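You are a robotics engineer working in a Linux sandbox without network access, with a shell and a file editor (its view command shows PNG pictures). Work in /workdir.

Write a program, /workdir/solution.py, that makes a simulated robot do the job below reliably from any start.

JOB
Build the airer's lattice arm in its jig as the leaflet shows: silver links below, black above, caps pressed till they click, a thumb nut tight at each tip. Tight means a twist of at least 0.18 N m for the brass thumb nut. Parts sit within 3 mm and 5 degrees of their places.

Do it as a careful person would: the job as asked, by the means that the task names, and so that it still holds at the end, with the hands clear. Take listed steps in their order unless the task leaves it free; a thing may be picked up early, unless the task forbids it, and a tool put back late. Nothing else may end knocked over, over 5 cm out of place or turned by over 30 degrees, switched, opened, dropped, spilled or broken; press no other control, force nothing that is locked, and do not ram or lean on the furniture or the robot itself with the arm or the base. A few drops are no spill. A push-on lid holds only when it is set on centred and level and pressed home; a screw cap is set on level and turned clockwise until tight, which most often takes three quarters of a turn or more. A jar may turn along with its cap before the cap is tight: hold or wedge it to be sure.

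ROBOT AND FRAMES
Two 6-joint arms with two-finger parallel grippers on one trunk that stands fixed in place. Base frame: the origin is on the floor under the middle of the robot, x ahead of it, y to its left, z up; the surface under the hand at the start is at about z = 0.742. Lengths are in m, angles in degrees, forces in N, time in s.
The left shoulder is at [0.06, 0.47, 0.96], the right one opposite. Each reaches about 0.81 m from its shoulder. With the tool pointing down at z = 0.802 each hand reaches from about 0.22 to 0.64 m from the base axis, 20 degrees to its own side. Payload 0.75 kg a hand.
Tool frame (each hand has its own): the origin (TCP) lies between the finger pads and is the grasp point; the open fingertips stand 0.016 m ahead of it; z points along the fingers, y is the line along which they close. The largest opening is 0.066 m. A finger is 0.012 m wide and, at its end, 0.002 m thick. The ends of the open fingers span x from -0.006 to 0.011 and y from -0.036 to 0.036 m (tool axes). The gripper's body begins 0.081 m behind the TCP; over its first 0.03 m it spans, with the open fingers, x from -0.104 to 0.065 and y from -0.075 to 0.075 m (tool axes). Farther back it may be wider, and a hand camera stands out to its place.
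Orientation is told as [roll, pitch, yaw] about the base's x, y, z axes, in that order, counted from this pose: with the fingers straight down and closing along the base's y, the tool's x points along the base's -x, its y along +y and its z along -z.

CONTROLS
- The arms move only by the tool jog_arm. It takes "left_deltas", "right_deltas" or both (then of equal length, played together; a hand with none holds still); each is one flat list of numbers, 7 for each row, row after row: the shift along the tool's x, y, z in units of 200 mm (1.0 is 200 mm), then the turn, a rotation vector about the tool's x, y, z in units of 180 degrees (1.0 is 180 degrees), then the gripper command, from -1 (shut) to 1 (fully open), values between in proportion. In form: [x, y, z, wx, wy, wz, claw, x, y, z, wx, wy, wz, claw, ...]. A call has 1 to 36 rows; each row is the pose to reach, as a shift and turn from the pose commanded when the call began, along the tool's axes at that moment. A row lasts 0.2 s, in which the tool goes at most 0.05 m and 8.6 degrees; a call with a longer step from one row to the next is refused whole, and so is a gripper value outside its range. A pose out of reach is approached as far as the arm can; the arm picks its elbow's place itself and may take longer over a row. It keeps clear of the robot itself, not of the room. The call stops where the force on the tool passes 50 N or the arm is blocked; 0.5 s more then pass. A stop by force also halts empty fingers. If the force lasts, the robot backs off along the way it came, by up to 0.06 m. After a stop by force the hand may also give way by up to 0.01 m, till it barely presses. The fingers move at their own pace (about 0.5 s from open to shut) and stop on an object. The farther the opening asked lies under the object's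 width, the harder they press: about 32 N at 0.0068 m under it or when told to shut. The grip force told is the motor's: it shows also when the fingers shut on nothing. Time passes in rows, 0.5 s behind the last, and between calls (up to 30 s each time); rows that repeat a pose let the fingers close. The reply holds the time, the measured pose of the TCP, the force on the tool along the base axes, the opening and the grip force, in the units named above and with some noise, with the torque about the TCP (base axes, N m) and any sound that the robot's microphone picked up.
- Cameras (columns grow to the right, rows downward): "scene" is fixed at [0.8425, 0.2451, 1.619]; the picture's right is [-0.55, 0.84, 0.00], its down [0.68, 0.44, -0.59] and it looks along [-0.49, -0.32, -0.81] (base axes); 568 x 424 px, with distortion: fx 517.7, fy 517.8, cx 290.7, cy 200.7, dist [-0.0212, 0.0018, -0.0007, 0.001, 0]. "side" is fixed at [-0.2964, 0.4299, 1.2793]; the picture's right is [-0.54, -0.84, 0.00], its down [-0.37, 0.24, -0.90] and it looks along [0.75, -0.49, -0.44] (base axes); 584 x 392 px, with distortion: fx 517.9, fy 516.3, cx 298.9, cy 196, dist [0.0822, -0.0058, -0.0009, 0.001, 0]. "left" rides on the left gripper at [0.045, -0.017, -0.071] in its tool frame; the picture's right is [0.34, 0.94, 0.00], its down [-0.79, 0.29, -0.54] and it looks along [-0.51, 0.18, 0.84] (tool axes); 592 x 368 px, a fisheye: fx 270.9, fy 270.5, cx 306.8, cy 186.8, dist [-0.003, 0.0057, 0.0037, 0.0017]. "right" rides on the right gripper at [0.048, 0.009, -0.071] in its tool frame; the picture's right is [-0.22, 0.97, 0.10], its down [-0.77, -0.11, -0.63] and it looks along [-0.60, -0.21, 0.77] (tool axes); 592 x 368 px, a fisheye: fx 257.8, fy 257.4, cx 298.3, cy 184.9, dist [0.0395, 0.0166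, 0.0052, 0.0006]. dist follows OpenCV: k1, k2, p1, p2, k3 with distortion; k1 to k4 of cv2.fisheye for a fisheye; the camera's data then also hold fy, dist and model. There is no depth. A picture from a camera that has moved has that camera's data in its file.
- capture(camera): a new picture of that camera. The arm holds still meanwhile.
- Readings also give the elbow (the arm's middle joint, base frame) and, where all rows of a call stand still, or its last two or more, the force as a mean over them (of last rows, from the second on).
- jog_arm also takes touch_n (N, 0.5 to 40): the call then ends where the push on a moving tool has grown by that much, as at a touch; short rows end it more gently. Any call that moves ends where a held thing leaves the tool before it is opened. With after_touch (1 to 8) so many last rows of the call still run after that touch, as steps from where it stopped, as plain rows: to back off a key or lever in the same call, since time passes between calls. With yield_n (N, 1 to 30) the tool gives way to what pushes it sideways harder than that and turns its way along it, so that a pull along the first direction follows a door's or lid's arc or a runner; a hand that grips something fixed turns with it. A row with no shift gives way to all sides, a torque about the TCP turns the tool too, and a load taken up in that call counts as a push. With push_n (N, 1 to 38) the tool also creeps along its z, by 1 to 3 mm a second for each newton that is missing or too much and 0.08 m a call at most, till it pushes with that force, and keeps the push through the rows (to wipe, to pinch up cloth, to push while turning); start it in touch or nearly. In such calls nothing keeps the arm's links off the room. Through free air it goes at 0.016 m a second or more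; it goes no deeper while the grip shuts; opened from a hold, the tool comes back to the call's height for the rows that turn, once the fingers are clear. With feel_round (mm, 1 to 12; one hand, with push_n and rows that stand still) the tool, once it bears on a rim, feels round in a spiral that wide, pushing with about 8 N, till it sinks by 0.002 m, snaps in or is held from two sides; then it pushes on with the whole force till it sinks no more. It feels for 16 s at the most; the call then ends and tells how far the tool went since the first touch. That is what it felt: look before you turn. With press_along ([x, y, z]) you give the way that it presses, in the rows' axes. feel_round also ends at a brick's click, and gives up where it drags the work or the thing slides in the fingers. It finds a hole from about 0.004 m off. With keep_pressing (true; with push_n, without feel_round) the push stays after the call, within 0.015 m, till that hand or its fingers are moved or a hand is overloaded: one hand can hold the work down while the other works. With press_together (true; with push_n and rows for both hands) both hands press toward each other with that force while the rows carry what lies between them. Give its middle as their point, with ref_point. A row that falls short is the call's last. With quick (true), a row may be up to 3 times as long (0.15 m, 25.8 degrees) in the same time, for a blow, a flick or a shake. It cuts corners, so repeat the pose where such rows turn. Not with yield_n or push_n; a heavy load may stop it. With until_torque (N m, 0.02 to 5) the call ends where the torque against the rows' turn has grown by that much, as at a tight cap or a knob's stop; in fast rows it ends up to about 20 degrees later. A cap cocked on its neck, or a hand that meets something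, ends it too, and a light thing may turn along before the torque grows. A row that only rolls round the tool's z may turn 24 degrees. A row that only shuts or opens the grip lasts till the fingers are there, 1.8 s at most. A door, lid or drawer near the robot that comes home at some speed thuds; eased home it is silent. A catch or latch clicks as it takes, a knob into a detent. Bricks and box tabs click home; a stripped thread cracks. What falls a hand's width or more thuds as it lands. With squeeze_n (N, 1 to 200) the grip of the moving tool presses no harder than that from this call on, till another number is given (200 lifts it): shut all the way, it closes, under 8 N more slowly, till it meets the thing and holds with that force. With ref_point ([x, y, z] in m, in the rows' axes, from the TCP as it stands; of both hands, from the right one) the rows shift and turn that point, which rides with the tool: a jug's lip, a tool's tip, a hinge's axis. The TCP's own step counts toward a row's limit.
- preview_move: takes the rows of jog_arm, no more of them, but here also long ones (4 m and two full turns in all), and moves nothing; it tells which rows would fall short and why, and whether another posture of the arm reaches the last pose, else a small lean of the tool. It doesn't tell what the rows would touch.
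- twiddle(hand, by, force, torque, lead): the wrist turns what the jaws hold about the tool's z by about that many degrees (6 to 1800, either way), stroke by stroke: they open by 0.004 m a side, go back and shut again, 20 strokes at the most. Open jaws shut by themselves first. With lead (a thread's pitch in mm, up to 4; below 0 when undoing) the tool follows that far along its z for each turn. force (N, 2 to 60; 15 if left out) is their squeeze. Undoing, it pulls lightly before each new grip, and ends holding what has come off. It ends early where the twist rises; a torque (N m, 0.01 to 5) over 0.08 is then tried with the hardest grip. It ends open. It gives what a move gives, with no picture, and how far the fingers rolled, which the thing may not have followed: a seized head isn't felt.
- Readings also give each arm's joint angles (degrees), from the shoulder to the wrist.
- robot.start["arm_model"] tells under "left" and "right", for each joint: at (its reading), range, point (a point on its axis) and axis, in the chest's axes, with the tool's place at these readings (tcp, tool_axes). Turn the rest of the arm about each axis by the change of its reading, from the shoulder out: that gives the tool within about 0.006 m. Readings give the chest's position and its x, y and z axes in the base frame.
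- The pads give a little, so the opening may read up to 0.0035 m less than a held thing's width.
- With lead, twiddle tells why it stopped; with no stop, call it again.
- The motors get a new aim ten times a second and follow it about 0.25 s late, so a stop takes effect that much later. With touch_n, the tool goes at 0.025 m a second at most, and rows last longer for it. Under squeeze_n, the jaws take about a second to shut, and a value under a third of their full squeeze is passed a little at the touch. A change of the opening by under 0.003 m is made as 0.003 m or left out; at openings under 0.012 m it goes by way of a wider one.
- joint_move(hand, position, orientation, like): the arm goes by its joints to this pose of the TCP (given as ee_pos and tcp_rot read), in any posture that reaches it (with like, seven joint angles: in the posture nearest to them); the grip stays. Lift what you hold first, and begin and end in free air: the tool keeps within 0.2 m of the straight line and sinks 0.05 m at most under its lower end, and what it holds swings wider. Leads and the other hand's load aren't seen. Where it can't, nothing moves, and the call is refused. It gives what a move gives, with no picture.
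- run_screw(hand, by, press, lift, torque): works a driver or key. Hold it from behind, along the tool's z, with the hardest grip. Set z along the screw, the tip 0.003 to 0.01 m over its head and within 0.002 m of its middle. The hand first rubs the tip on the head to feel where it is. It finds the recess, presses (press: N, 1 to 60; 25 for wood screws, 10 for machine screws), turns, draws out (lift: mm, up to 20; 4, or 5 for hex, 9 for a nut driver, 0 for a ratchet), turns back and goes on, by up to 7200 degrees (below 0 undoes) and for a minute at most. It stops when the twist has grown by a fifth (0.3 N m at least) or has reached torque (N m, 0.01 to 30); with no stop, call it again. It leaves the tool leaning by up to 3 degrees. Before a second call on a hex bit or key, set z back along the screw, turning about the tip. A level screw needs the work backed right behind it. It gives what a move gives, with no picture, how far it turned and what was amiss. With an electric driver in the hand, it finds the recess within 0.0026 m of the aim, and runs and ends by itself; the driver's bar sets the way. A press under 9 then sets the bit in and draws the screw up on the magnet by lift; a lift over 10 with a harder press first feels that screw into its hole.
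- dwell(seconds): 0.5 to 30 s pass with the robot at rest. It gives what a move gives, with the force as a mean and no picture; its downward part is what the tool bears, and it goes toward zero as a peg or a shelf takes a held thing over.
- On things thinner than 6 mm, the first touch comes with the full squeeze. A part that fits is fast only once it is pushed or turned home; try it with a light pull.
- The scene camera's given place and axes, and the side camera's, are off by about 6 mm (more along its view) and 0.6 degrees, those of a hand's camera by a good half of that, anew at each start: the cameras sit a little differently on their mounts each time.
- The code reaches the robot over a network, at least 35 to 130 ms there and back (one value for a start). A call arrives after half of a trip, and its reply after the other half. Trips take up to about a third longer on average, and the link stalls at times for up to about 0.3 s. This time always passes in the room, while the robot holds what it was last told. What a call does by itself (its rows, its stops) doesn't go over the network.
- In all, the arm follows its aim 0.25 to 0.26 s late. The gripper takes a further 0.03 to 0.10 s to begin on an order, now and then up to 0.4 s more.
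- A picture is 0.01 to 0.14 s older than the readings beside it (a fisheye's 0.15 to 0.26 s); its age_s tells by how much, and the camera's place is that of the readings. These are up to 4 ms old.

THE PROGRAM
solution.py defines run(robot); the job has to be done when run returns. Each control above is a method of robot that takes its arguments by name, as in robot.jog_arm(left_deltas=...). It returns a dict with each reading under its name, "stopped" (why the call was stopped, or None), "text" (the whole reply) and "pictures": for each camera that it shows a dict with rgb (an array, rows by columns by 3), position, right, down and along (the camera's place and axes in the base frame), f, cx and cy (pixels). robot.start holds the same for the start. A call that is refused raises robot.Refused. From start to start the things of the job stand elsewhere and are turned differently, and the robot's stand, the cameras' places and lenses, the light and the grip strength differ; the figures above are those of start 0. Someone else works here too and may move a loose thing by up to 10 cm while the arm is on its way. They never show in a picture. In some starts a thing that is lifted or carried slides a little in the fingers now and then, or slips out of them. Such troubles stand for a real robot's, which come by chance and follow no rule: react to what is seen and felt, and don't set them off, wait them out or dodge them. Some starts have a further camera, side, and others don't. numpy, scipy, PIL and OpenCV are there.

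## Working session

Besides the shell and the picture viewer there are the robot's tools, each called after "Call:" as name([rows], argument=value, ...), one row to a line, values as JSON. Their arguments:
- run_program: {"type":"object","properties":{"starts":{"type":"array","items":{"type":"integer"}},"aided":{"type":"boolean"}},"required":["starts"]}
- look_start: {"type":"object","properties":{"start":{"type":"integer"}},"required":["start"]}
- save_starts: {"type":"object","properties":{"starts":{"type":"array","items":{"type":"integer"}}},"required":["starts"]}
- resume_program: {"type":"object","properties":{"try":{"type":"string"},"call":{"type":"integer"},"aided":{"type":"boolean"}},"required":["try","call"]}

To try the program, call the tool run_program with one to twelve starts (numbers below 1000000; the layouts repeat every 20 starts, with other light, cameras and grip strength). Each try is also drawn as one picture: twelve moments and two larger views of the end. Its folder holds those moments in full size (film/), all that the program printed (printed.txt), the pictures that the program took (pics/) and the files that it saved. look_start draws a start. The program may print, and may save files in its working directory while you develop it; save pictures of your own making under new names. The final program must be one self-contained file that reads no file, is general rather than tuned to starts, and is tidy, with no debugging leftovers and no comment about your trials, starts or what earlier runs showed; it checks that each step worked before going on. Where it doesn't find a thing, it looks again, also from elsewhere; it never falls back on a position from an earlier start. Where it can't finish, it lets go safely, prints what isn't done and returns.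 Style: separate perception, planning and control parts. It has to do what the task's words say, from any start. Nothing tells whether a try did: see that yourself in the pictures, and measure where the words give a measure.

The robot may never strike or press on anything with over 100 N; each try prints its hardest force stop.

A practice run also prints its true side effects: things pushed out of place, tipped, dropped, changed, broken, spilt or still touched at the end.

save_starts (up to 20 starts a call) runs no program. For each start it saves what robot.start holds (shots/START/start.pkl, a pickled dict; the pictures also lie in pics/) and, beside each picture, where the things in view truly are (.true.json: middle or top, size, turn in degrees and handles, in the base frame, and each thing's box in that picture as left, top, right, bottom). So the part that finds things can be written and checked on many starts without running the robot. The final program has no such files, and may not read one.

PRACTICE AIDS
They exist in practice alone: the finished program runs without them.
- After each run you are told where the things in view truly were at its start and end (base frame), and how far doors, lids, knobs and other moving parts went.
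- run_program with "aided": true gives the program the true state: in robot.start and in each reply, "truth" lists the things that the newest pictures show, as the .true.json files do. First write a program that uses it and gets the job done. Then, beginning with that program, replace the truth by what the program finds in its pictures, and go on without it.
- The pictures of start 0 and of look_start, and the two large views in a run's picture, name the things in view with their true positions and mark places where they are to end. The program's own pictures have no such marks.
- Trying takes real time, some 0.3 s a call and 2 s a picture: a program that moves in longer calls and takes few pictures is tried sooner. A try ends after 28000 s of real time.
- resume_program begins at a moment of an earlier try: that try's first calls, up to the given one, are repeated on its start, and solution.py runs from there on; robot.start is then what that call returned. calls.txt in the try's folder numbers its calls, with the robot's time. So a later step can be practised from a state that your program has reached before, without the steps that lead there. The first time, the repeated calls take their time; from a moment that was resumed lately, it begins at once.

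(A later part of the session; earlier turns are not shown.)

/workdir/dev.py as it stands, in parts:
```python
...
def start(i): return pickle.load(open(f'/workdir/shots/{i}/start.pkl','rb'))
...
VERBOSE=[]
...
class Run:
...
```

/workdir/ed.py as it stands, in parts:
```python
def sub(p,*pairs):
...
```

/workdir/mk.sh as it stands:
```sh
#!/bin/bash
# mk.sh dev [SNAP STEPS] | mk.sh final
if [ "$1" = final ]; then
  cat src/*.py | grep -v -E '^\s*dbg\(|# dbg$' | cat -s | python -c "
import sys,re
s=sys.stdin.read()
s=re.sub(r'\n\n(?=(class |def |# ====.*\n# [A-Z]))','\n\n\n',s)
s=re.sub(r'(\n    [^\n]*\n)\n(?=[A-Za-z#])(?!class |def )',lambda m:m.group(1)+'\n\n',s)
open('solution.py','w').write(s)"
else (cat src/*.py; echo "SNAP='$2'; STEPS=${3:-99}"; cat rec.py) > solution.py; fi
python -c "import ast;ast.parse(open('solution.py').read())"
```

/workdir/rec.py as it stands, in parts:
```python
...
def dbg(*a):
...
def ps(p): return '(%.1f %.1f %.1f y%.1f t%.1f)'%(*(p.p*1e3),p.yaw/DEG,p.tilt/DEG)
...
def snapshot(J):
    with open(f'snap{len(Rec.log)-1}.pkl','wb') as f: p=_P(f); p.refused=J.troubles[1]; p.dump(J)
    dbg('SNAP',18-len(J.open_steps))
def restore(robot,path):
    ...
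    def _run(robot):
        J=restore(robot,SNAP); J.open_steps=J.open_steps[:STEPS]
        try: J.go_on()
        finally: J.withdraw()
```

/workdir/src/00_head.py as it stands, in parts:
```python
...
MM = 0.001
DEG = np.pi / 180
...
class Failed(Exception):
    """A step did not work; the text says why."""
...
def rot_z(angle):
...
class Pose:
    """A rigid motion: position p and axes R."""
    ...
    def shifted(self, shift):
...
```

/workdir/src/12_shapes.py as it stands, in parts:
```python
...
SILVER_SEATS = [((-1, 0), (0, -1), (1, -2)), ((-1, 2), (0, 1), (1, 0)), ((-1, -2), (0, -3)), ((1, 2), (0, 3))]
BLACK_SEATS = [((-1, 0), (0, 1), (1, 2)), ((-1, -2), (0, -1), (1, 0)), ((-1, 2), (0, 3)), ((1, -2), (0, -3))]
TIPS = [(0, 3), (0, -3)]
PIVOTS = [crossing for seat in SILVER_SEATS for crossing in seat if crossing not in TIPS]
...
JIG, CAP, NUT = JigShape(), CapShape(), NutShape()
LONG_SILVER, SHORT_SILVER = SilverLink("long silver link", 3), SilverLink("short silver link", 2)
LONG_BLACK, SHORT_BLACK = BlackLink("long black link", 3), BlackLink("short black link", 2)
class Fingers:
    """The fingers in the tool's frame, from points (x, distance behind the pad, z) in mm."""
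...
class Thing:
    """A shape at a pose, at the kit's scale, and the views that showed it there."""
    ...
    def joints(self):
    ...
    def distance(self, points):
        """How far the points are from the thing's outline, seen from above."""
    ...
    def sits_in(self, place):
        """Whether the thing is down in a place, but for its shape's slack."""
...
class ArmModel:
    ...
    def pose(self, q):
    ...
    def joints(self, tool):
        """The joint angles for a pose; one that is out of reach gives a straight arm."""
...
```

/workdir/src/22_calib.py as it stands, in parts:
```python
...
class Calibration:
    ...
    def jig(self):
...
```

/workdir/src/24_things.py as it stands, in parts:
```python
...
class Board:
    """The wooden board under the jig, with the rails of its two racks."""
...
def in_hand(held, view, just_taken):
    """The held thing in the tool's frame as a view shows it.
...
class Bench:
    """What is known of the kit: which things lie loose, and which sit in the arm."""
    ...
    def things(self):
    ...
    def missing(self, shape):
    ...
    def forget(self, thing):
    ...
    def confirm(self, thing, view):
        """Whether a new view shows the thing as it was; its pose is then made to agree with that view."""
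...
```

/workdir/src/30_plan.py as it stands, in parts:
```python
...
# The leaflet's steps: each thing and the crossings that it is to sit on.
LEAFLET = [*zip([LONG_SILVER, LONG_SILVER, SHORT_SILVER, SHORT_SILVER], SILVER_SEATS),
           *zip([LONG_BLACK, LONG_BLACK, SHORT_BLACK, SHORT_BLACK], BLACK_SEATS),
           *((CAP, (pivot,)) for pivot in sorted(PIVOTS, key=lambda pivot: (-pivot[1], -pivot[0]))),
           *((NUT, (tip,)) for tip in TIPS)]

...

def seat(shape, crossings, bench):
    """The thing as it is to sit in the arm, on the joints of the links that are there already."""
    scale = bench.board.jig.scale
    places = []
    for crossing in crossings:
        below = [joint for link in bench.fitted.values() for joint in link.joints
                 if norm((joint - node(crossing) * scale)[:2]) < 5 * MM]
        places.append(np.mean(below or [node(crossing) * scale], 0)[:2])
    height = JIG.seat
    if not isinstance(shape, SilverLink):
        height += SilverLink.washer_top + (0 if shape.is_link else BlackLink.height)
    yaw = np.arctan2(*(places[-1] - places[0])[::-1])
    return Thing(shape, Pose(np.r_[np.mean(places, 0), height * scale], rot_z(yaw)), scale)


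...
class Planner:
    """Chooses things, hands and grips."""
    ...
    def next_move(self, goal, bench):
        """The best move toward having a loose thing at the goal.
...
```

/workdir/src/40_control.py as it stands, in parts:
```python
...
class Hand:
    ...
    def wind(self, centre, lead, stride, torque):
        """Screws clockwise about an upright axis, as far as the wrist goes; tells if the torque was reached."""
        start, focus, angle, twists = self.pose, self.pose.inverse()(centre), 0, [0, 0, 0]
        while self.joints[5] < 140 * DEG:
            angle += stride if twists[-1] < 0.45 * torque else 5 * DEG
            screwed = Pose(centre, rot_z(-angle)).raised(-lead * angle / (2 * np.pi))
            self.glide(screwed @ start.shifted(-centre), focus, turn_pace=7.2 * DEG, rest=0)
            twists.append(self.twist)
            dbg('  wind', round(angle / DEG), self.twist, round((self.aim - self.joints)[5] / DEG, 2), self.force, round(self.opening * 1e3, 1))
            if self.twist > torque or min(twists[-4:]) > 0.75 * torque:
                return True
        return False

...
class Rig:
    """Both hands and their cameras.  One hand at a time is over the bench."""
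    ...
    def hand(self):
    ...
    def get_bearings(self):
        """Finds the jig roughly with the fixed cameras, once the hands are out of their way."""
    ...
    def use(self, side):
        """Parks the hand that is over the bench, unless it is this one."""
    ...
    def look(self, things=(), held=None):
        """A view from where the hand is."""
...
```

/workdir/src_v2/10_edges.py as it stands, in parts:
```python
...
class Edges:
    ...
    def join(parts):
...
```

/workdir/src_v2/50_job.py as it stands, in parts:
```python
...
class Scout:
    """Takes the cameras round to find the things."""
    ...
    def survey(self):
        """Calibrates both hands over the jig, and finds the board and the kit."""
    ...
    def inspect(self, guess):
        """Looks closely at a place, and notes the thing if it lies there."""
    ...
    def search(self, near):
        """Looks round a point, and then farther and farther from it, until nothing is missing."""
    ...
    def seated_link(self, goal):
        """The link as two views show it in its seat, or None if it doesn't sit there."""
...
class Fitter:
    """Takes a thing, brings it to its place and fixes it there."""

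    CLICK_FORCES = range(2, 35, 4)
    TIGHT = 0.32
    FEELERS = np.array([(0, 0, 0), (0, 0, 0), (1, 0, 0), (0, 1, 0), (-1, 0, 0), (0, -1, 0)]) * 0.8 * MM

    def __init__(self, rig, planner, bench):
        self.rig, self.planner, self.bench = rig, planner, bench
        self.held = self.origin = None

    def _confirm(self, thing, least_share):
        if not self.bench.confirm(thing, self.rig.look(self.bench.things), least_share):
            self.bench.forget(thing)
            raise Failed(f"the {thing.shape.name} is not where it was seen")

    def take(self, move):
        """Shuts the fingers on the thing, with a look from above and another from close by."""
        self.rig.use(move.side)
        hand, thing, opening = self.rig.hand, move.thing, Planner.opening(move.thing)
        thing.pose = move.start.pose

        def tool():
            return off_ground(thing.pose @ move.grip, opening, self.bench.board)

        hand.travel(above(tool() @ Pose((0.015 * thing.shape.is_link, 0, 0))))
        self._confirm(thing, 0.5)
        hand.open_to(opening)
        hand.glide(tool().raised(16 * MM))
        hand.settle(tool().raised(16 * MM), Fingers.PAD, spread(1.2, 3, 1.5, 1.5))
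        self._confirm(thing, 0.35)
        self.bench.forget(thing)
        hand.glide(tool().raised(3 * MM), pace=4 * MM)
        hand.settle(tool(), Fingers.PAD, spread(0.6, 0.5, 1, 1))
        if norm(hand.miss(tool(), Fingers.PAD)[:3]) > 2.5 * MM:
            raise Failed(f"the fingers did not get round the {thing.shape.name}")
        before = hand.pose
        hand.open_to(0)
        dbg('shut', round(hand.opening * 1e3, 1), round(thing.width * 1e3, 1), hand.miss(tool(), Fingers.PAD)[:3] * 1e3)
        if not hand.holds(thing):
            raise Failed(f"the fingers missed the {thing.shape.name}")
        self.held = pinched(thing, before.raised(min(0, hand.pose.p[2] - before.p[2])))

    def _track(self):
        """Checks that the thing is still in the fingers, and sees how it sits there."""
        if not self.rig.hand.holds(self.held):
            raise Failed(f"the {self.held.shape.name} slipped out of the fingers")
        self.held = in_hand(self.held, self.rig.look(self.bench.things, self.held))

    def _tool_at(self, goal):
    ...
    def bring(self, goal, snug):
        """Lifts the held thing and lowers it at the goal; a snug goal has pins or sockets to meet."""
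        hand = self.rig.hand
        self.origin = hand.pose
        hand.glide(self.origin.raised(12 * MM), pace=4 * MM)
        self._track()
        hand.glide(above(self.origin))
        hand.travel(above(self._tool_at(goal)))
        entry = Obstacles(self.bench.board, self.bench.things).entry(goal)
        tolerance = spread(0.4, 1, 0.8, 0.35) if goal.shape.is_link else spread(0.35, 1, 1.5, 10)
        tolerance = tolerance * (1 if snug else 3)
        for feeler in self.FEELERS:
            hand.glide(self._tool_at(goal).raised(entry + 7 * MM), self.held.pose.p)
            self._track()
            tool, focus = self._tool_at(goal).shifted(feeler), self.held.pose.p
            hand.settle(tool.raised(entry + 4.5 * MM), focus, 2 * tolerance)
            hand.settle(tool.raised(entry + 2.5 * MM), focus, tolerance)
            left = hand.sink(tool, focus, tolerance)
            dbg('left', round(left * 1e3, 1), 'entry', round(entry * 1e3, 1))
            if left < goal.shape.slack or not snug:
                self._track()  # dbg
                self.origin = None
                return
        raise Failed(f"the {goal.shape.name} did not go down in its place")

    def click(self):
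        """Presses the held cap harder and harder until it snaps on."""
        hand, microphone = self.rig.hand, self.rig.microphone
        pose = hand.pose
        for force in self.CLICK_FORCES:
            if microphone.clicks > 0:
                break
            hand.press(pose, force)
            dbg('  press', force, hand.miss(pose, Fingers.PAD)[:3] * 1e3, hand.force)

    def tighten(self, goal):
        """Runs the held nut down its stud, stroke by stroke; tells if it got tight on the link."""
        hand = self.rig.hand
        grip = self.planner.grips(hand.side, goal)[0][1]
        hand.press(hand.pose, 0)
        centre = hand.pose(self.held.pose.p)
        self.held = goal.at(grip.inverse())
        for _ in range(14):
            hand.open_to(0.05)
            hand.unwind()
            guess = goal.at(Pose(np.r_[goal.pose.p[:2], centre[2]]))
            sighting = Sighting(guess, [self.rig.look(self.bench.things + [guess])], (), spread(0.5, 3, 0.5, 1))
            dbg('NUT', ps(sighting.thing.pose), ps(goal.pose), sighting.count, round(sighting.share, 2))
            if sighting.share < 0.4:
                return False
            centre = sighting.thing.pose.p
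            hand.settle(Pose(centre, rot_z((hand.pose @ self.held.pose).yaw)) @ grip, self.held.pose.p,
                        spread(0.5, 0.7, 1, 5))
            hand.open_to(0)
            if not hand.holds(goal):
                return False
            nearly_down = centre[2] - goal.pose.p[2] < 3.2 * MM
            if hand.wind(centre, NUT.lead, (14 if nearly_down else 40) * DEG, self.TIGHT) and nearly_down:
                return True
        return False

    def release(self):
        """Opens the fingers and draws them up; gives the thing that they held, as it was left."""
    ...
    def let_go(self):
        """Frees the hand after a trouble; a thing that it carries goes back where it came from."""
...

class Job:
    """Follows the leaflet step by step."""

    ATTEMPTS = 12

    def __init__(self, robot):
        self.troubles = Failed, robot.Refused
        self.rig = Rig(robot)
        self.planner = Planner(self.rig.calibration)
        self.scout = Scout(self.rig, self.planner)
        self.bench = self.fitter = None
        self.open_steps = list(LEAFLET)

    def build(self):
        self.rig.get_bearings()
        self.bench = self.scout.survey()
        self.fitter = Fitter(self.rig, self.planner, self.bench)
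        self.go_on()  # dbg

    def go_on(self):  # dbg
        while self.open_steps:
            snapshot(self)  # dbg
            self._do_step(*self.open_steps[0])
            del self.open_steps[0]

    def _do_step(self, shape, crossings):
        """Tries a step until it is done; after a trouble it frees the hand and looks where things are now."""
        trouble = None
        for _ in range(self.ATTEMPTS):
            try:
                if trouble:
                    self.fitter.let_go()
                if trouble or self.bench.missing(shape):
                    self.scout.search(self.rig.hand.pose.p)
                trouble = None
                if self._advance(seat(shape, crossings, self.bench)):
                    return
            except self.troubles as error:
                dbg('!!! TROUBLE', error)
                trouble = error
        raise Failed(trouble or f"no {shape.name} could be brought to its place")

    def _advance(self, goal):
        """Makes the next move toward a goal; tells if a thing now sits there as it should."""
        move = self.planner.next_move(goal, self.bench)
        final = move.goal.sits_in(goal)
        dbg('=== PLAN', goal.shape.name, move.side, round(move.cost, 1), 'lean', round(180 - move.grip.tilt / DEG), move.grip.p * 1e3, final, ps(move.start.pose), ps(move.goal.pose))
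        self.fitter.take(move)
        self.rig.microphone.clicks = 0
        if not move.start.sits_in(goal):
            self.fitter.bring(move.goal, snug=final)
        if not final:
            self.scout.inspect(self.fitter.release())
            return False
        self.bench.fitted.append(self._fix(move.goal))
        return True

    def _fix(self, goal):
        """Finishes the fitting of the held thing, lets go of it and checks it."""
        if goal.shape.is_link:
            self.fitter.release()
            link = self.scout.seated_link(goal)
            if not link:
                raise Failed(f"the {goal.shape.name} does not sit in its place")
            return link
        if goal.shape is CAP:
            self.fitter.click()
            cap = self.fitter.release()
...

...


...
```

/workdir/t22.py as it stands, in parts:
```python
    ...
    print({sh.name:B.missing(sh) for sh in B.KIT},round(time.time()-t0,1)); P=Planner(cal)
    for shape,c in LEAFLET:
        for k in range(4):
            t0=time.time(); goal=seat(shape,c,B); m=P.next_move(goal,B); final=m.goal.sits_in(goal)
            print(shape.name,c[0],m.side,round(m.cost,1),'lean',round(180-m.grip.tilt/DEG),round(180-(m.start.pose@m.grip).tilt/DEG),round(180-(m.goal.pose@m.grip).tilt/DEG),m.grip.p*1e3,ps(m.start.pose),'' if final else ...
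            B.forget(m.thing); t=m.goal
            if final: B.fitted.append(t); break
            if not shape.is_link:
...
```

```bash
cd /workdir && python - <<'E'
from ed import sub
s=open('src/50_job.py').read()
a=s.index('class Job:')
s=s[:a]+'''class Job:
    """Follows the leaflet step by step."""

    ATTEMPTS = 12

    def __init__(self, robot):
        self.troubles = Failed, robot.Refused
        self.rig = Rig(robot)
        self.planner = Planner(self.rig.calibration)
        self.scout = Scout(self.rig, self.planner)
        self.bench = self.fitter = None

    @property
    def open_steps(self):
        return [step for step in LEAFLET if not self.bench or step not in self.bench.fitted]

    def build(self):
        """Tries each step until it is done; after a trouble it frees the hand and looks where things are now."""
        self.rig.get_bearings()
        self.bench = self.scout.survey()
        self.fitter = Fitter(self.rig, self.planner, self.bench)
        self.go_on()  # dbg
    def go_on(self):  # dbg
        attempts, trouble = Counter(), None
        while self.open_steps:
            step = self.open_steps[0]
            attempts[step] or snapshot(self)  # dbg
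            attempts[step] += 1
            if attempts[step] > self.ATTEMPTS:
                raise Failed(trouble or f"no {step.shape.name} could be brought to its place")
            try:
                if trouble:
                    self.fitter.let_go()
                if trouble or self.bench.missing(step.shape):
                    self.scout.search(self.rig.hand.pose.p)
                trouble = None
                self._advance(self.open_steps[0])
            except self.troubles as error:
                dbg('!!! TROUBLE', error)
                trouble = error
                self.planner.setbacks.append((self.rig.side, self.rig.hand.pose))

    def _advance(self, step):
        """Makes the next move of a step: into the arm, or to a spot from where that is easier."""
        goal = seat(step, self.bench)
        move = self.planner.next_move(goal, self.bench)
        final = move.goal.sits_in(goal)
        dbg('=== PLAN', goal.shape.name, move.side, round(move.cost, 1), 'lean', round(180 - move.grip.tilt / DEG), move.grip.p * 1e3, final, ps(move.start.pose), ps(move.goal.pose))
        self.fitter.take(move)
        clicks = self.rig.microphone.clicks
        if not move.start.sits_in(goal):
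            self.fitter.bring(move.goal, snug=final)
        if final:
            self.bench.fitted[step] = self._fix(move.goal, clicks)
            self.planner.setbacks.clear()
        else:
            self.scout.inspect(self.fitter.release())

    def _fix(self, goal, clicks_before):
        """Finishes the fitting of the held thing, lets go of it and checks it."""
        if goal.shape.is_link:
            self.fitter.release()
            link = self.scout.seated_link(goal)
            if not link:
                raise Failed(f"the {goal.shape.name} does not sit in its place")
            return link
        if goal.shape is CAP:
            self.fitter.click(clicks_before)
            cap = self.fitter.release()
            if self.rig.microphone.clicks <= clicks_before:
                self.bench.loose.append(cap)
                raise Failed("a cap did not click")
        else:
            tight = self.fitter.tighten(goal)
            self.fitter.release()
            if not tight:
                raise Failed("a thumb nut did not get tight")
        return goal

    def withdraw(self):
        if self.fitter:
            self.fitter.let_go()
        self.rig.use(None)

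    def report(self):
        left = Counter(step.shape for step in self.open_steps)
        left[CAP] = max(left[CAP], len(PIVOTS) - self.rig.microphone.clicks)
        if +left:
            return "Not fitted: " + ", ".join(f"{count} x {shape.name}" for shape, count in (+left).items()) + "."
        return "The lattice arm is built: 8 links seated, 8 caps clicked, 2 thumb nuts tight."


def run(robot):
    job = Job(robot)
    for part in (job.build, job.withdraw):
        try:
            part()
        except job.troubles as trouble:
            print(f"Stopped: {trouble}.")
    print(job.report())
'''
open('src/50_job.py','w').write(s)
sub('src/50_job.py',
'''    FEELERS = np.array([(0, 0, 0), (0, 0, 0), (1, 0, 0), (0, 1, 0), (-1, 0, 0), (0, -1, 0)]) * 0.8 * MM
''','''    FEELERS = np.array([0, 0, 1.2, -1.2]) * MM
''',
'''    def _confirm(self, thing, least_share):
        if not self.bench.confirm(thing, self.rig.look(self.bench.things), least_share):
            self.bench.forget(thing)
            raise Failed(f"the {thing.shape.name} is not where it was seen")
''','''    def _confirm(self, thing):
        if not self.bench.confirm(thing, self.rig.look(self.bench.things)):
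            raise Failed(f"the {thing.shape.name} does not lie as it was seen")
''',
'self._confirm(thing, 0.5)','self._confirm(thing)','self._confirm(thing, 0.35)','self._confirm(thing)',
'def _track(self):','def _track(self, just_taken=False):',
'self.bench.things, self.held))','self.bench.things, self.held), just_taken)',
'''pace=4 * MM)
        self._track()''','''pace=4 * MM)
        self._track(just_taken=True)''',
'''        """Lifts the held thing and lowers it at the goal; a snug goal has pins or sockets to meet."""
''','''        """Lifts the held thing and lowers it at the goal.

        A snug goal has pins or sockets to meet.  If they are missed, the hand feels to and fro along the
        line of its camera's sight, in which the thing's place is least sure.
        """
''',
'''            tool, focus = self._tool_at(goal).shifted(feeler), self.held.pose.p
''','''            tool, focus = self._tool_at(goal), self.held.pose.p
            tool = tool.shifted(feeler * rot_z(tool.yaw)[:, 0])
''',
"                self._track()  # dbg\n","",
'(14 if nearly_down else 40)','(14 if nearly_down else 70)')
sub('src/30_plan.py',
'''LEAFLET = [*zip([LONG_SILVER, LONG_SILVER, SHORT_SILVER, SHORT_SILVER], SILVER_SEATS),
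           *zip([LONG_BLACK, LONG_BLACK, SHORT_BLACK, SHORT_BLACK], BLACK_SEATS),
           *((CAP, (pivot,)) for pivot in sorted(PIVOTS, key=lambda pivot: (-pivot[1], -pivot[0]))),
           *((NUT, (tip,)) for tip in TIPS)]''','''Step = namedtuple("Step", "shape crossings")
LEAFLET = [*map(Step, [LONG_SILVER, LONG_SILVER, SHORT_SILVER, SHORT_SILVER], SILVER_SEATS),
           *map(Step, [LONG_BLACK, LONG_BLACK, SHORT_BLACK, SHORT_BLACK], BLACK_SEATS),
           *(Step(CAP, (pivot,)) for pivot in sorted(PIVOTS, key=lambda pivot: (-pivot[1], -pivot[0]))),
           *(Step(NUT, (tip,)) for tip in TIPS)]''',
'def seat(shape, crossings, bench):','def seat(step, bench):',
'''    scale = bench.board.jig.scale
    places = []
    for crossing in crossings:''','''    shape, scale, places = step.shape, bench.board.jig.scale, []
    for crossing in step.crossings:''')
sub('rec.py',"J=restore(robot,SNAP); J.open_steps=J.open_steps[:STEPS]","J=restore(robot,SNAP); del LEAFLET[len(J.bench.fitted)+STEPS:]",
"dbg('SNAP',18-len(J.open_steps))","dbg('SNAP',len(J.bench.fitted))")
E
grep -n "wind\|NUT" runs/018_start0/dev.txt | sed -n '1,22p' | cut -c1-150; grep -n "NUT" runs/018_start0/dev.txt | cut -c1-120
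```

```text
1114:[1133] NUT (0.7 171.0 29.3 y-0.0 t0.1) (0.7 171.0 21.5 y-45.0 t0.0) 50 0.94
1119:[1138]   wind 40 0.06 0.64 [-8.5  6.8 -2.4] 22.8
1120:[1139]   wind 80 0.02 0.15 [-6.4  5.5  2. ] 22.8
1121:[1140]   wind 120 0.05 0.48 [-10.8   8.3   2.5] 22.8
1122:[1141]   wind 160 0.03 0.5 [-2.   0.9  0.3] 22.8
1123:[1142]   wind 200 0.01 0.4 [-0.8  2.8  6.2] 22.7
1124:[1143]   wind 240 0.01 0.45 [ 3.2 -3.3  7.6] 22.7
1125:[1144]   wind 280 0.04 0.42 [ 8.3 -8.4 -3.9] 22.7
1126:[1145]   wind 320 0.06 0.47 [-5.9  5.9  0.2] 22.7
1128:[1149] NUT (0.9 171.4 29.3 y-0.0 t0.1) (0.7 171.0 21.5 y-45.0 t0.0) 47 0.87
1137:[1158]   wind 40 0.0 0.45 [-0.2  0.5  1.6] 21.8
1138:[1159]   wind 80 0.01 0.03 [-6.9  5.9  4. ] 21.8
1139:[1160]   wind 120 0.03 0.25 [-6.7  6.2  0.7] 21.8
1140:[1161]   wind 160 0.02 0.19 [-1.3  0.8  2.1] 21.8
1141:[1162]   wind 200 0.06 0.41 [ 4.3 -2.9  3.1] 21.8
1142:[1163]   wind 240 0.02 0.55 [ 1.4 -1.1  6.1] 21.8
1143:[1164]   wind 280 0.05 0.41 [ 7.3 -7.   5.9] 21.8
1144:[1165]   wind 320 0.08 0.35 [-1.4  1.3 -0.9] 21.8
1146:[1169] NUT (1.2 171.3 27.9 y0.0 t0.1) (0.7 171.0 21.5 y-45.0 t0.0) 46 0.85
1152:[1175]   wind 40 0.06 0.35 [-2.8  1.2  1. ] 21.8
1153:[1176]   wind 80 0.06 0.58 [-4.3  2.7  0.4] 21.8
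1154:[1177]   wind 120 0.05 0.73 [-9.3  7.2  0.7] 21.8
1114:[1133] NUT (0.7 171.0 29.3 y-0.0 t0.1) (0.7 171.0 21.5 y-45.0 t0.0) 50 0.94
1128:[1149] NUT (0.9 171.4 29.3 y-0.0 t0.1) (0.7 171.0 21.5 y-45.0 t0.0) 47 0.87
1146:[1169] NUT (1.2 171.3 27.9 y0.0 t0.1) (0.7 171.0 21.5 y-45.0 t0.0) 46 0.85
1161:[1186] NUT (1.2 171.4 26.9 y-0.0 t0.2) (0.7 171.0 21.5 y-45.0 t0.0) 46 0.84
1177:[1204] NUT (1.2 171.4 26.2 y0.0 t0.2) (0.7 171.0 21.5 y-45.0 t0.0) 46 0.84
1192:[1221] NUT (1.2 171.3 25.1 y0.0 t0.2) (0.7 171.0 21.5 y-45.0 t0.0) 47 0.85
1205:[1236] NUT (1.2 171.0 24.4 y0.0 t0.2) (0.7 171.0 21.5 y-45.0 t0.0) 46 0.84
1234:[1267] NUT (1.3 171.1 23.7 y0.0 t0.2) (0.7 171.0 21.5 y-45.0 t0.0) 45 0.8
1290:[1326] NUT (0.9 -171.6 29.3 y0.0 t0.1) (0.7 -170.7 21.5 y30.0 t0.0) 51 0.98
1303:[1341] NUT (1.1 -171.8 28.8 y0.0 t0.1) (0.7 -170.7 21.5 y30.0 t0.0) 47 0.85
1318:[1358] NUT (1.2 -172.3 28.0 y0.0 t0.2) (0.7 -170.7 21.5 y30.0 t0.0) 48 0.86
1334:[1376] NUT (0.8 -172.3 27.1 y0.0 t0.1) (0.7 -170.7 21.5 y30.0 t0.0) 47 0.87
1352:[1396] NUT (1.1 -172.2 26.1 y-0.0 t0.1) (0.7 -170.7 21.5 y30.0 t0.0) 50 0.93
1369:[1415] NUT (1.2 -172.3 25.1 y0.0 t0.2) (0.7 -170.7 21.5 y30.0 t0.0) 47 0.87
1384:[1432] NUT (1.2 -171.9 24.8 y0.0 t0.3) (0.7 -170.7 21.5 y30.0 t0.0) 47 0.85
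1397:[1447] NUT (1.0 -172.3 23.7 y0.0 t0.2) (0.7 -170.7 21.5 y30.0 t0.0) 47 0.85
```

```bash
cd /workdir && python - <<'E'
from ed import sub
sub('src/40_control.py',
'''        while self.joints[5] < 140 * DEG:
            angle += stride if twists[-1] < 0.45 * torque else 5 * DEG
''','''        while self.joints[5] < 145 * DEG and angle < 2 * np.pi:
            angle += min(stride, 162 * DEG - self.joints[5]) if twists[-1] < 0.45 * torque else 5 * DEG
''')
sub('src/50_job.py','else 70)','else 80)','< 3.2 * MM','< 3.6 * MM',
'def click(self):','def click(self, clicks_before):','if microphone.clicks > 0:','if microphone.clicks > clicks_before:',
'range(2, 35, 4)','range(2, 43, 4)')
sub('t22.py','for shape,c in LEAFLET:','for st in LEAFLET:\n        shape,c=st','seat(shape,c,B)','seat(st,B)','B.fitted.append(t)','B.fitted[st]=t')
E
time python t22.py 11 12 13 15 35 2>&1 | grep -v -E "link \(|^cap .* (0|1|2)\.[0-9] lean.*\)  " | cut -c1-230
```

```text
== 11
['(-164.5 200.3 -10.3 y157.9 t45.9)']
cap [(0.6, '(-168.0 -30.0 -6.0 y0.0 t0.0)'), (0.58, '(-166.0 -34.0 -6.0 y0.0 t0.0)'), (0.56, '(-164.0 -22.0 -6.0 y0.0 t0.0)')]
{'long silver link': 0, 'short silver link': 0, 'long black link': 0, 'short black link': 0, 'cap': 0, 'thumb nut': 0} 5.5
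thumb nut (0, 3) left 87.5 lean 16 30 10 [ 0.25  0.01 17.55] (-164.5 200.3 -10.3 y157.9 t45.9) (-95.9 64.5 -4.8 y-62.5 t5.9) 4.0 0.1
thumb nut (0, 3) left 0.7 lean 0 0 0 [ 3.5  0.  19.1] (-95.6 64.0 -6.0 y-62.4 t0.0)  12.5 0.0
thumb nut (0, -3) right 0.0 lean 0 0 0 [ 3.5  0.  19.1] (-101.8 -179.7 -6.5 y45.0 t0.0)  12.5 0.0

== 12
['(-168.9 64.5 -10.0 y152.3 t93.6)']
{'long silver link': 0, 'short silver link': 0, 'long black link': 0, 'short black link': 0, 'cap': 0, 'thumb nut': 0} 6.2
cap (1, 2) left 8.7 lean 64 30 40 [ 8.65 -0.27 14.94] (-168.9 64.5 -10.0 y152.3 t93.6) (-98.4 -53.3 -3.7 y102.0 t23.6) 4.0 0.2
cap (1, 0) left 3.6 lean 20 20 20 [-1.11  0.   20.02] (-111.5 -9.1 -7.0 y-60.0 t0.0)  11.5 0.6
thumb nut (0, 3) left 0.1 lean 0 0 0 [ 3.5  0.  19.1] (-110.1 171.7 -6.9 y-45.0 t0.0)  14.3 0.0
thumb nut (0, -3) right 0.0 lean 0 0 0 [ 3.5  0.  19.1] (-130.3 -214.7 -6.9 y45.0 t0.0)  14.3 0.0

== 13
['(-173.6 -161.6 -11.8 y18.2 t84.9)']
{'long silver link': 0, 'short silver link': 0, 'long black link': 0, 'short black link': 0, 'cap': 0, 'thumb nut': 0} 5.8
cap (1, 2) right 5.7 lean 55 30 40 [ 7.32 -0.2  15.71] (-173.6 -161.6 -11.8 y18.2 t84.9) (-109.8 62.4 -4.5 y-98.4 t14.9) 4.0 0.6
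thumb nut (0, 3) left 0.1 lean 0 0 0 [ 3.5  0.  19.1] (-100.6 184.0 -7.1 y-45.0 t0.0)  13.4 0.0
thumb nut (0, -3) right 0.0 lean 0 0 0 [ 3.5  0.  19.1] (-117.0 -181.6 -6.6 y45.0 t0.0)  13.4 0.0

== 15
['(-189.2 -156.7 -4.2 y172.2 t180.0)']
cap [(0.59, '(-170.0 22.0 -6.8 y0.0 t0.0)'), (0.54, '(-170.0 18.0 -6.8 y0.0 t0.0)')]
{'long silver link': 0, 'short silver link': 0, 'long black link': 0, 'short black link': 0, 'cap': 0, 'thumb nut': 0} 6.3
cap (1, 2) left 6.5 lean 140 40 30 [ 1.63  4.35 -4.25] (-189.2 -156.7 -4.2 y172.2 t180.0) (-134.7 -8.0 5.2 y82.7 t110.0) 4.0 0.8
cap (1, 2) right 12.7 lean 70 20 40 [ 3.34  8.91 13.93] (-135.1 -8.0 1.1 y90.0 t90.0) (-104.9 60.7 -2.9 y-172.0 t30.0) 4.0 0.6
cap (1, 0) right 4.5 lean 20 20 20 [-1.11  0.   20.02] (-169.8 20.4 -18.0 y0.0 t0.0)  11.5 0.6
thumb nut (0, 3) left 0.1 lean 0 0 0 [ 3.5  0.  19.1] (-131.6 222.8 -6.8 y-45.0 t0.0)  14.3 0.0
thumb nut (0, -3) right 0.0 lean 0 0 0 [ 3.5  0.  19.1] (-107.1 -187.0 -7.4 y45.0 t0.0)  14.3 0.0

== 35
['(-213.0 -141.2 -9.9 y-17.0 t92.8)']
cap [(0.6, '(-168.0 22.0 -6.8 y0.0 t0.0)'), (0.59, '(-168.0 18.0 -6.8 y0.0 t0.0)')]
{'long silver link': 0, 'short silver link': 0, 'long black link': 0, 'short black link': 0, 'cap': 0, 'thumb nut': 0} 6.4
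cap (1, 2) right 8.9 lean 53 40 30 [11.2   0.15 10.83] (-213.0 -141.2 -9.9 y-17.0 t92.8) (-130.1 -18.3 -3.8 y139.2 t22.8) 4.0 0.8
cap (0, 1) left 3.1 lean 10 10 10 [ 1.34  0.   19.31] (-103.3 9.4 -7.2 y-60.0 t0.0)  11.5 0.8
cap (1, 0) right 4.9 lean 25 25 25 [-2.4   0.   20.17] (-128.1 -20.0 -6.8 y64.2 t0.0)  11.5 0.7
cap (-1, -2) right 16.2 lean 35 35 35 [-5.06  0.   20.07] (-167.8 20.1 -18.0 y0.0 t0.0)  11.5 1.5
thumb nut (0, 3) left 0.1 lean 0 0 0 [ 3.5  0.  19.1] (-131.2 223.1 -6.8 y-45.0 t0.0)  14.3 0.0
thumb nut (0, -3) right 0.0 lean 0 0 0 [ 3.5  0.  19.1] (-107.0 -186.8 -7.4 y45.0 t0.0)  14.3 0.0
real	2m1.181s
user	2m0.473s
sys	0m1.081s
```

```bash
cd /workdir && ./mk.sh dev && cat > t40.py <<'E'
from dev import *
# smoke test of confirm / in_hand on recorded views
VERBOSE.append(1)
R=Run('018_start0'); K=sorted(R.K); V=[R[i] for i in (K[3],K[4],K[9],K[10])]
v=R[509]; B=Bench(Board(V,Thing(JIG,Pose(),v.things[0].scale)))
for i,sh in((509,CAP),(145,SHORT_SILVER),(157,SHORT_SILVER),(161,SHORT_SILVER),(1103,NUT),(1291,NUT),(387,SHORT_BLACK),(846,CAP)):
    v=R[i]; B.loose=v.things; t=min((t for t in v.things if t.shape is sh),key=lambda t:t.distance(v.tool(Fingers.PAD))); print(B.confirm(t,v))
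for a,b in zip(K,K[1:]):
    if R.K[b]['held'] and not R.K[a]['held']: v=R[b]; print(b,v.held.shape.name,end=' '); in_hand(v.held,v,True)
E
python t40.py
```

```text
confirm cap 51 0.98 [ 0.43  0.45 -0.08] [ 0.01 -0.   -0.  ] [ 0. -0.  0.] 1.0
True
confirm short silver link 108 0.92 [-0.27 -0.42 -0.16] [-0.   -0.01 -0.  ] [ 0.   -0.   -0.01] 0.77
False
confirm short silver link 111 0.93 [ 0.49 -0.64 -0.15] [ 0.   -0.01 -0.  ] [ 0.  0. -0.] 0.74
True
confirm short silver link 112 0.91 [ 0.2  -0.57 -0.11] [ 0.   -0.01 -0.  ] [ 0. -0. -0.] 0.54
True
confirm thumb nut 44 0.83 [ 0.64 -0.07  0.14] [ 0.02 -0.    0.  ] [-0.  0.  0.] 1.0
True
confirm thumb nut 49 0.92 [ 0.41 -0.31  0.15] [ 0.01 -0.    0.  ] [ 0. -0. -0.] 1.0
True
confirm short black link 112 0.96 [ 0.16 -0.59 -0.15] [-0.   -0.01 -0.  ] [-0. -0. -0.] 0.98
True
confirm cap 40 0.74 [ 0.11 -0.4  -0.17] [-0.03 -0.03 -0.  ] [-0.    0.   -0.01] 1.0
True
50 long silver link track 58 0.78 [-0.14  0.1  -0.  ] | slid 59 0.8 [-0.34  0.02  0.46] [ 0.01 -0.25  0.03] 
94 long silver link track 90 0.93 [-0.26  0.1  -0.  ] | slid 91 0.92 [-0.29  0.03  0.48] [-0.   -0.19 -0.05] 
170 short silver link track 68 0.89 [-0.3   0.22 -0.01] | slid 70 0.91 [-0.26  0.03  0.9 ] [ 0.   -0.2   0.13] 
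204 short silver link track 80 0.88 [-0.56 -0.1  -0.01] | slid 84 0.9 [-0.61 -0.02  0.71] [-0.   -0.33 -0.1 ] 
238 short silver link track 57 0.79 [-0.31 -0.01 -0.  ] | slid 55 0.79 [-0.22 -0.04 -0.05] [0.   0.28 0.05] 
272 long black link track 81 0.91 [ 0.21 -0.22 -0.01] | slid 80 0.89 [ 0.1 -0.   0.7] [-0.02 -0.19 -0.41] 
310 long black link track 110 0.94 [ 0.23 -0.14 -0.  ] | slid 104 0.9 [0.23 0.02 0.62] [ 0.   -0.49 -0.38] 
346 short black link track 51 0.82 [-0.39  0.1   0.  ] | slid 50 0.81 [-0.19 -0.07 -0.08] [-0.01  0.28 -0.05] 
393 short black link track 63 0.76 [ 0.72 -0.05 -0.01] | slid 85 1.0 [ 0.71 -0.19  1.36] [ 0.   -0.23 -0.24] SLID
432 cap track 20 1.0 [-0.56 -0.04 -0.  ] | slid 19 1.0 [-0.69  0.11  0.55] [-0.   -1.72  0.  ] 
475 cap track 20 1.0 [-1.16 -0.03 -0.  ] | slid 20 1.0 [-1.19  0.06  0.14] [-0.   -3.03 -0.  ] 
520 cap track 18 0.9 [-2.32 -0.16  0.  ] | slid 16 0.89 [-1.7   0.03 -0.88] [ 0.   -1.75 -0.  ] 
725 cap track 14 0.64 [ 2.96 -0.04 -0.  ] | slid 22 0.92 [ 2.29 -0.04 -0.45] [-0.    7.33 -0.  ] SLID
760 cap track 14 0.61 [-0.69  0.15 -0.  ] | slid 22 1.0 [-0.98  0.08  1.37] [-0.   -4.06  0.  ] SLID
853 cap track 15 0.56 [-0.12 -0.1  -0.  ] | slid 26 0.96 [-1.3  -0.08  3.05] [-0.   -3.27  0.  ] SLID
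915 cap track 25 1.0 [ 0.2   0.14 -0.  ] | slid 23 1.0 [ 0.21 -0.1   0.04] [ 0.   -2.17 -0.  ] 
966 cap track 23 1.0 [ 0.47  0.2  -0.  ] | slid 23 1.0 [ 0.75 -0.13 -0.47] [ 0.   -2.93 -0.  ] 
1014 cap track 27 1.0 [ 1.44  0.05 -0.  ] | slid 27 1.0 [ 1.39 -0.1   0.29] [ 0.   -2.81 -0.  ] 
1070 cap track 15 0.62 [-0.12  0.13 -0.  ] | slid 24 1.0 [-0.27 -0.1   0.82] [ 0.   -3.18  0.  ] SLID
1111 thumb nut track 26 0.7 [-0.85 -0.17  0.  ] | slid 27 0.73 [-0.06 -0.02 -0.93] [ 0.   -1.71  0.  ] 
1305 thumb nut track 31 0.86 [0.26 0.07 0.  ] | slid 31 0.86 [ 0.92 -0.07 -0.96] [-0.    1.23  0.  ] 
```

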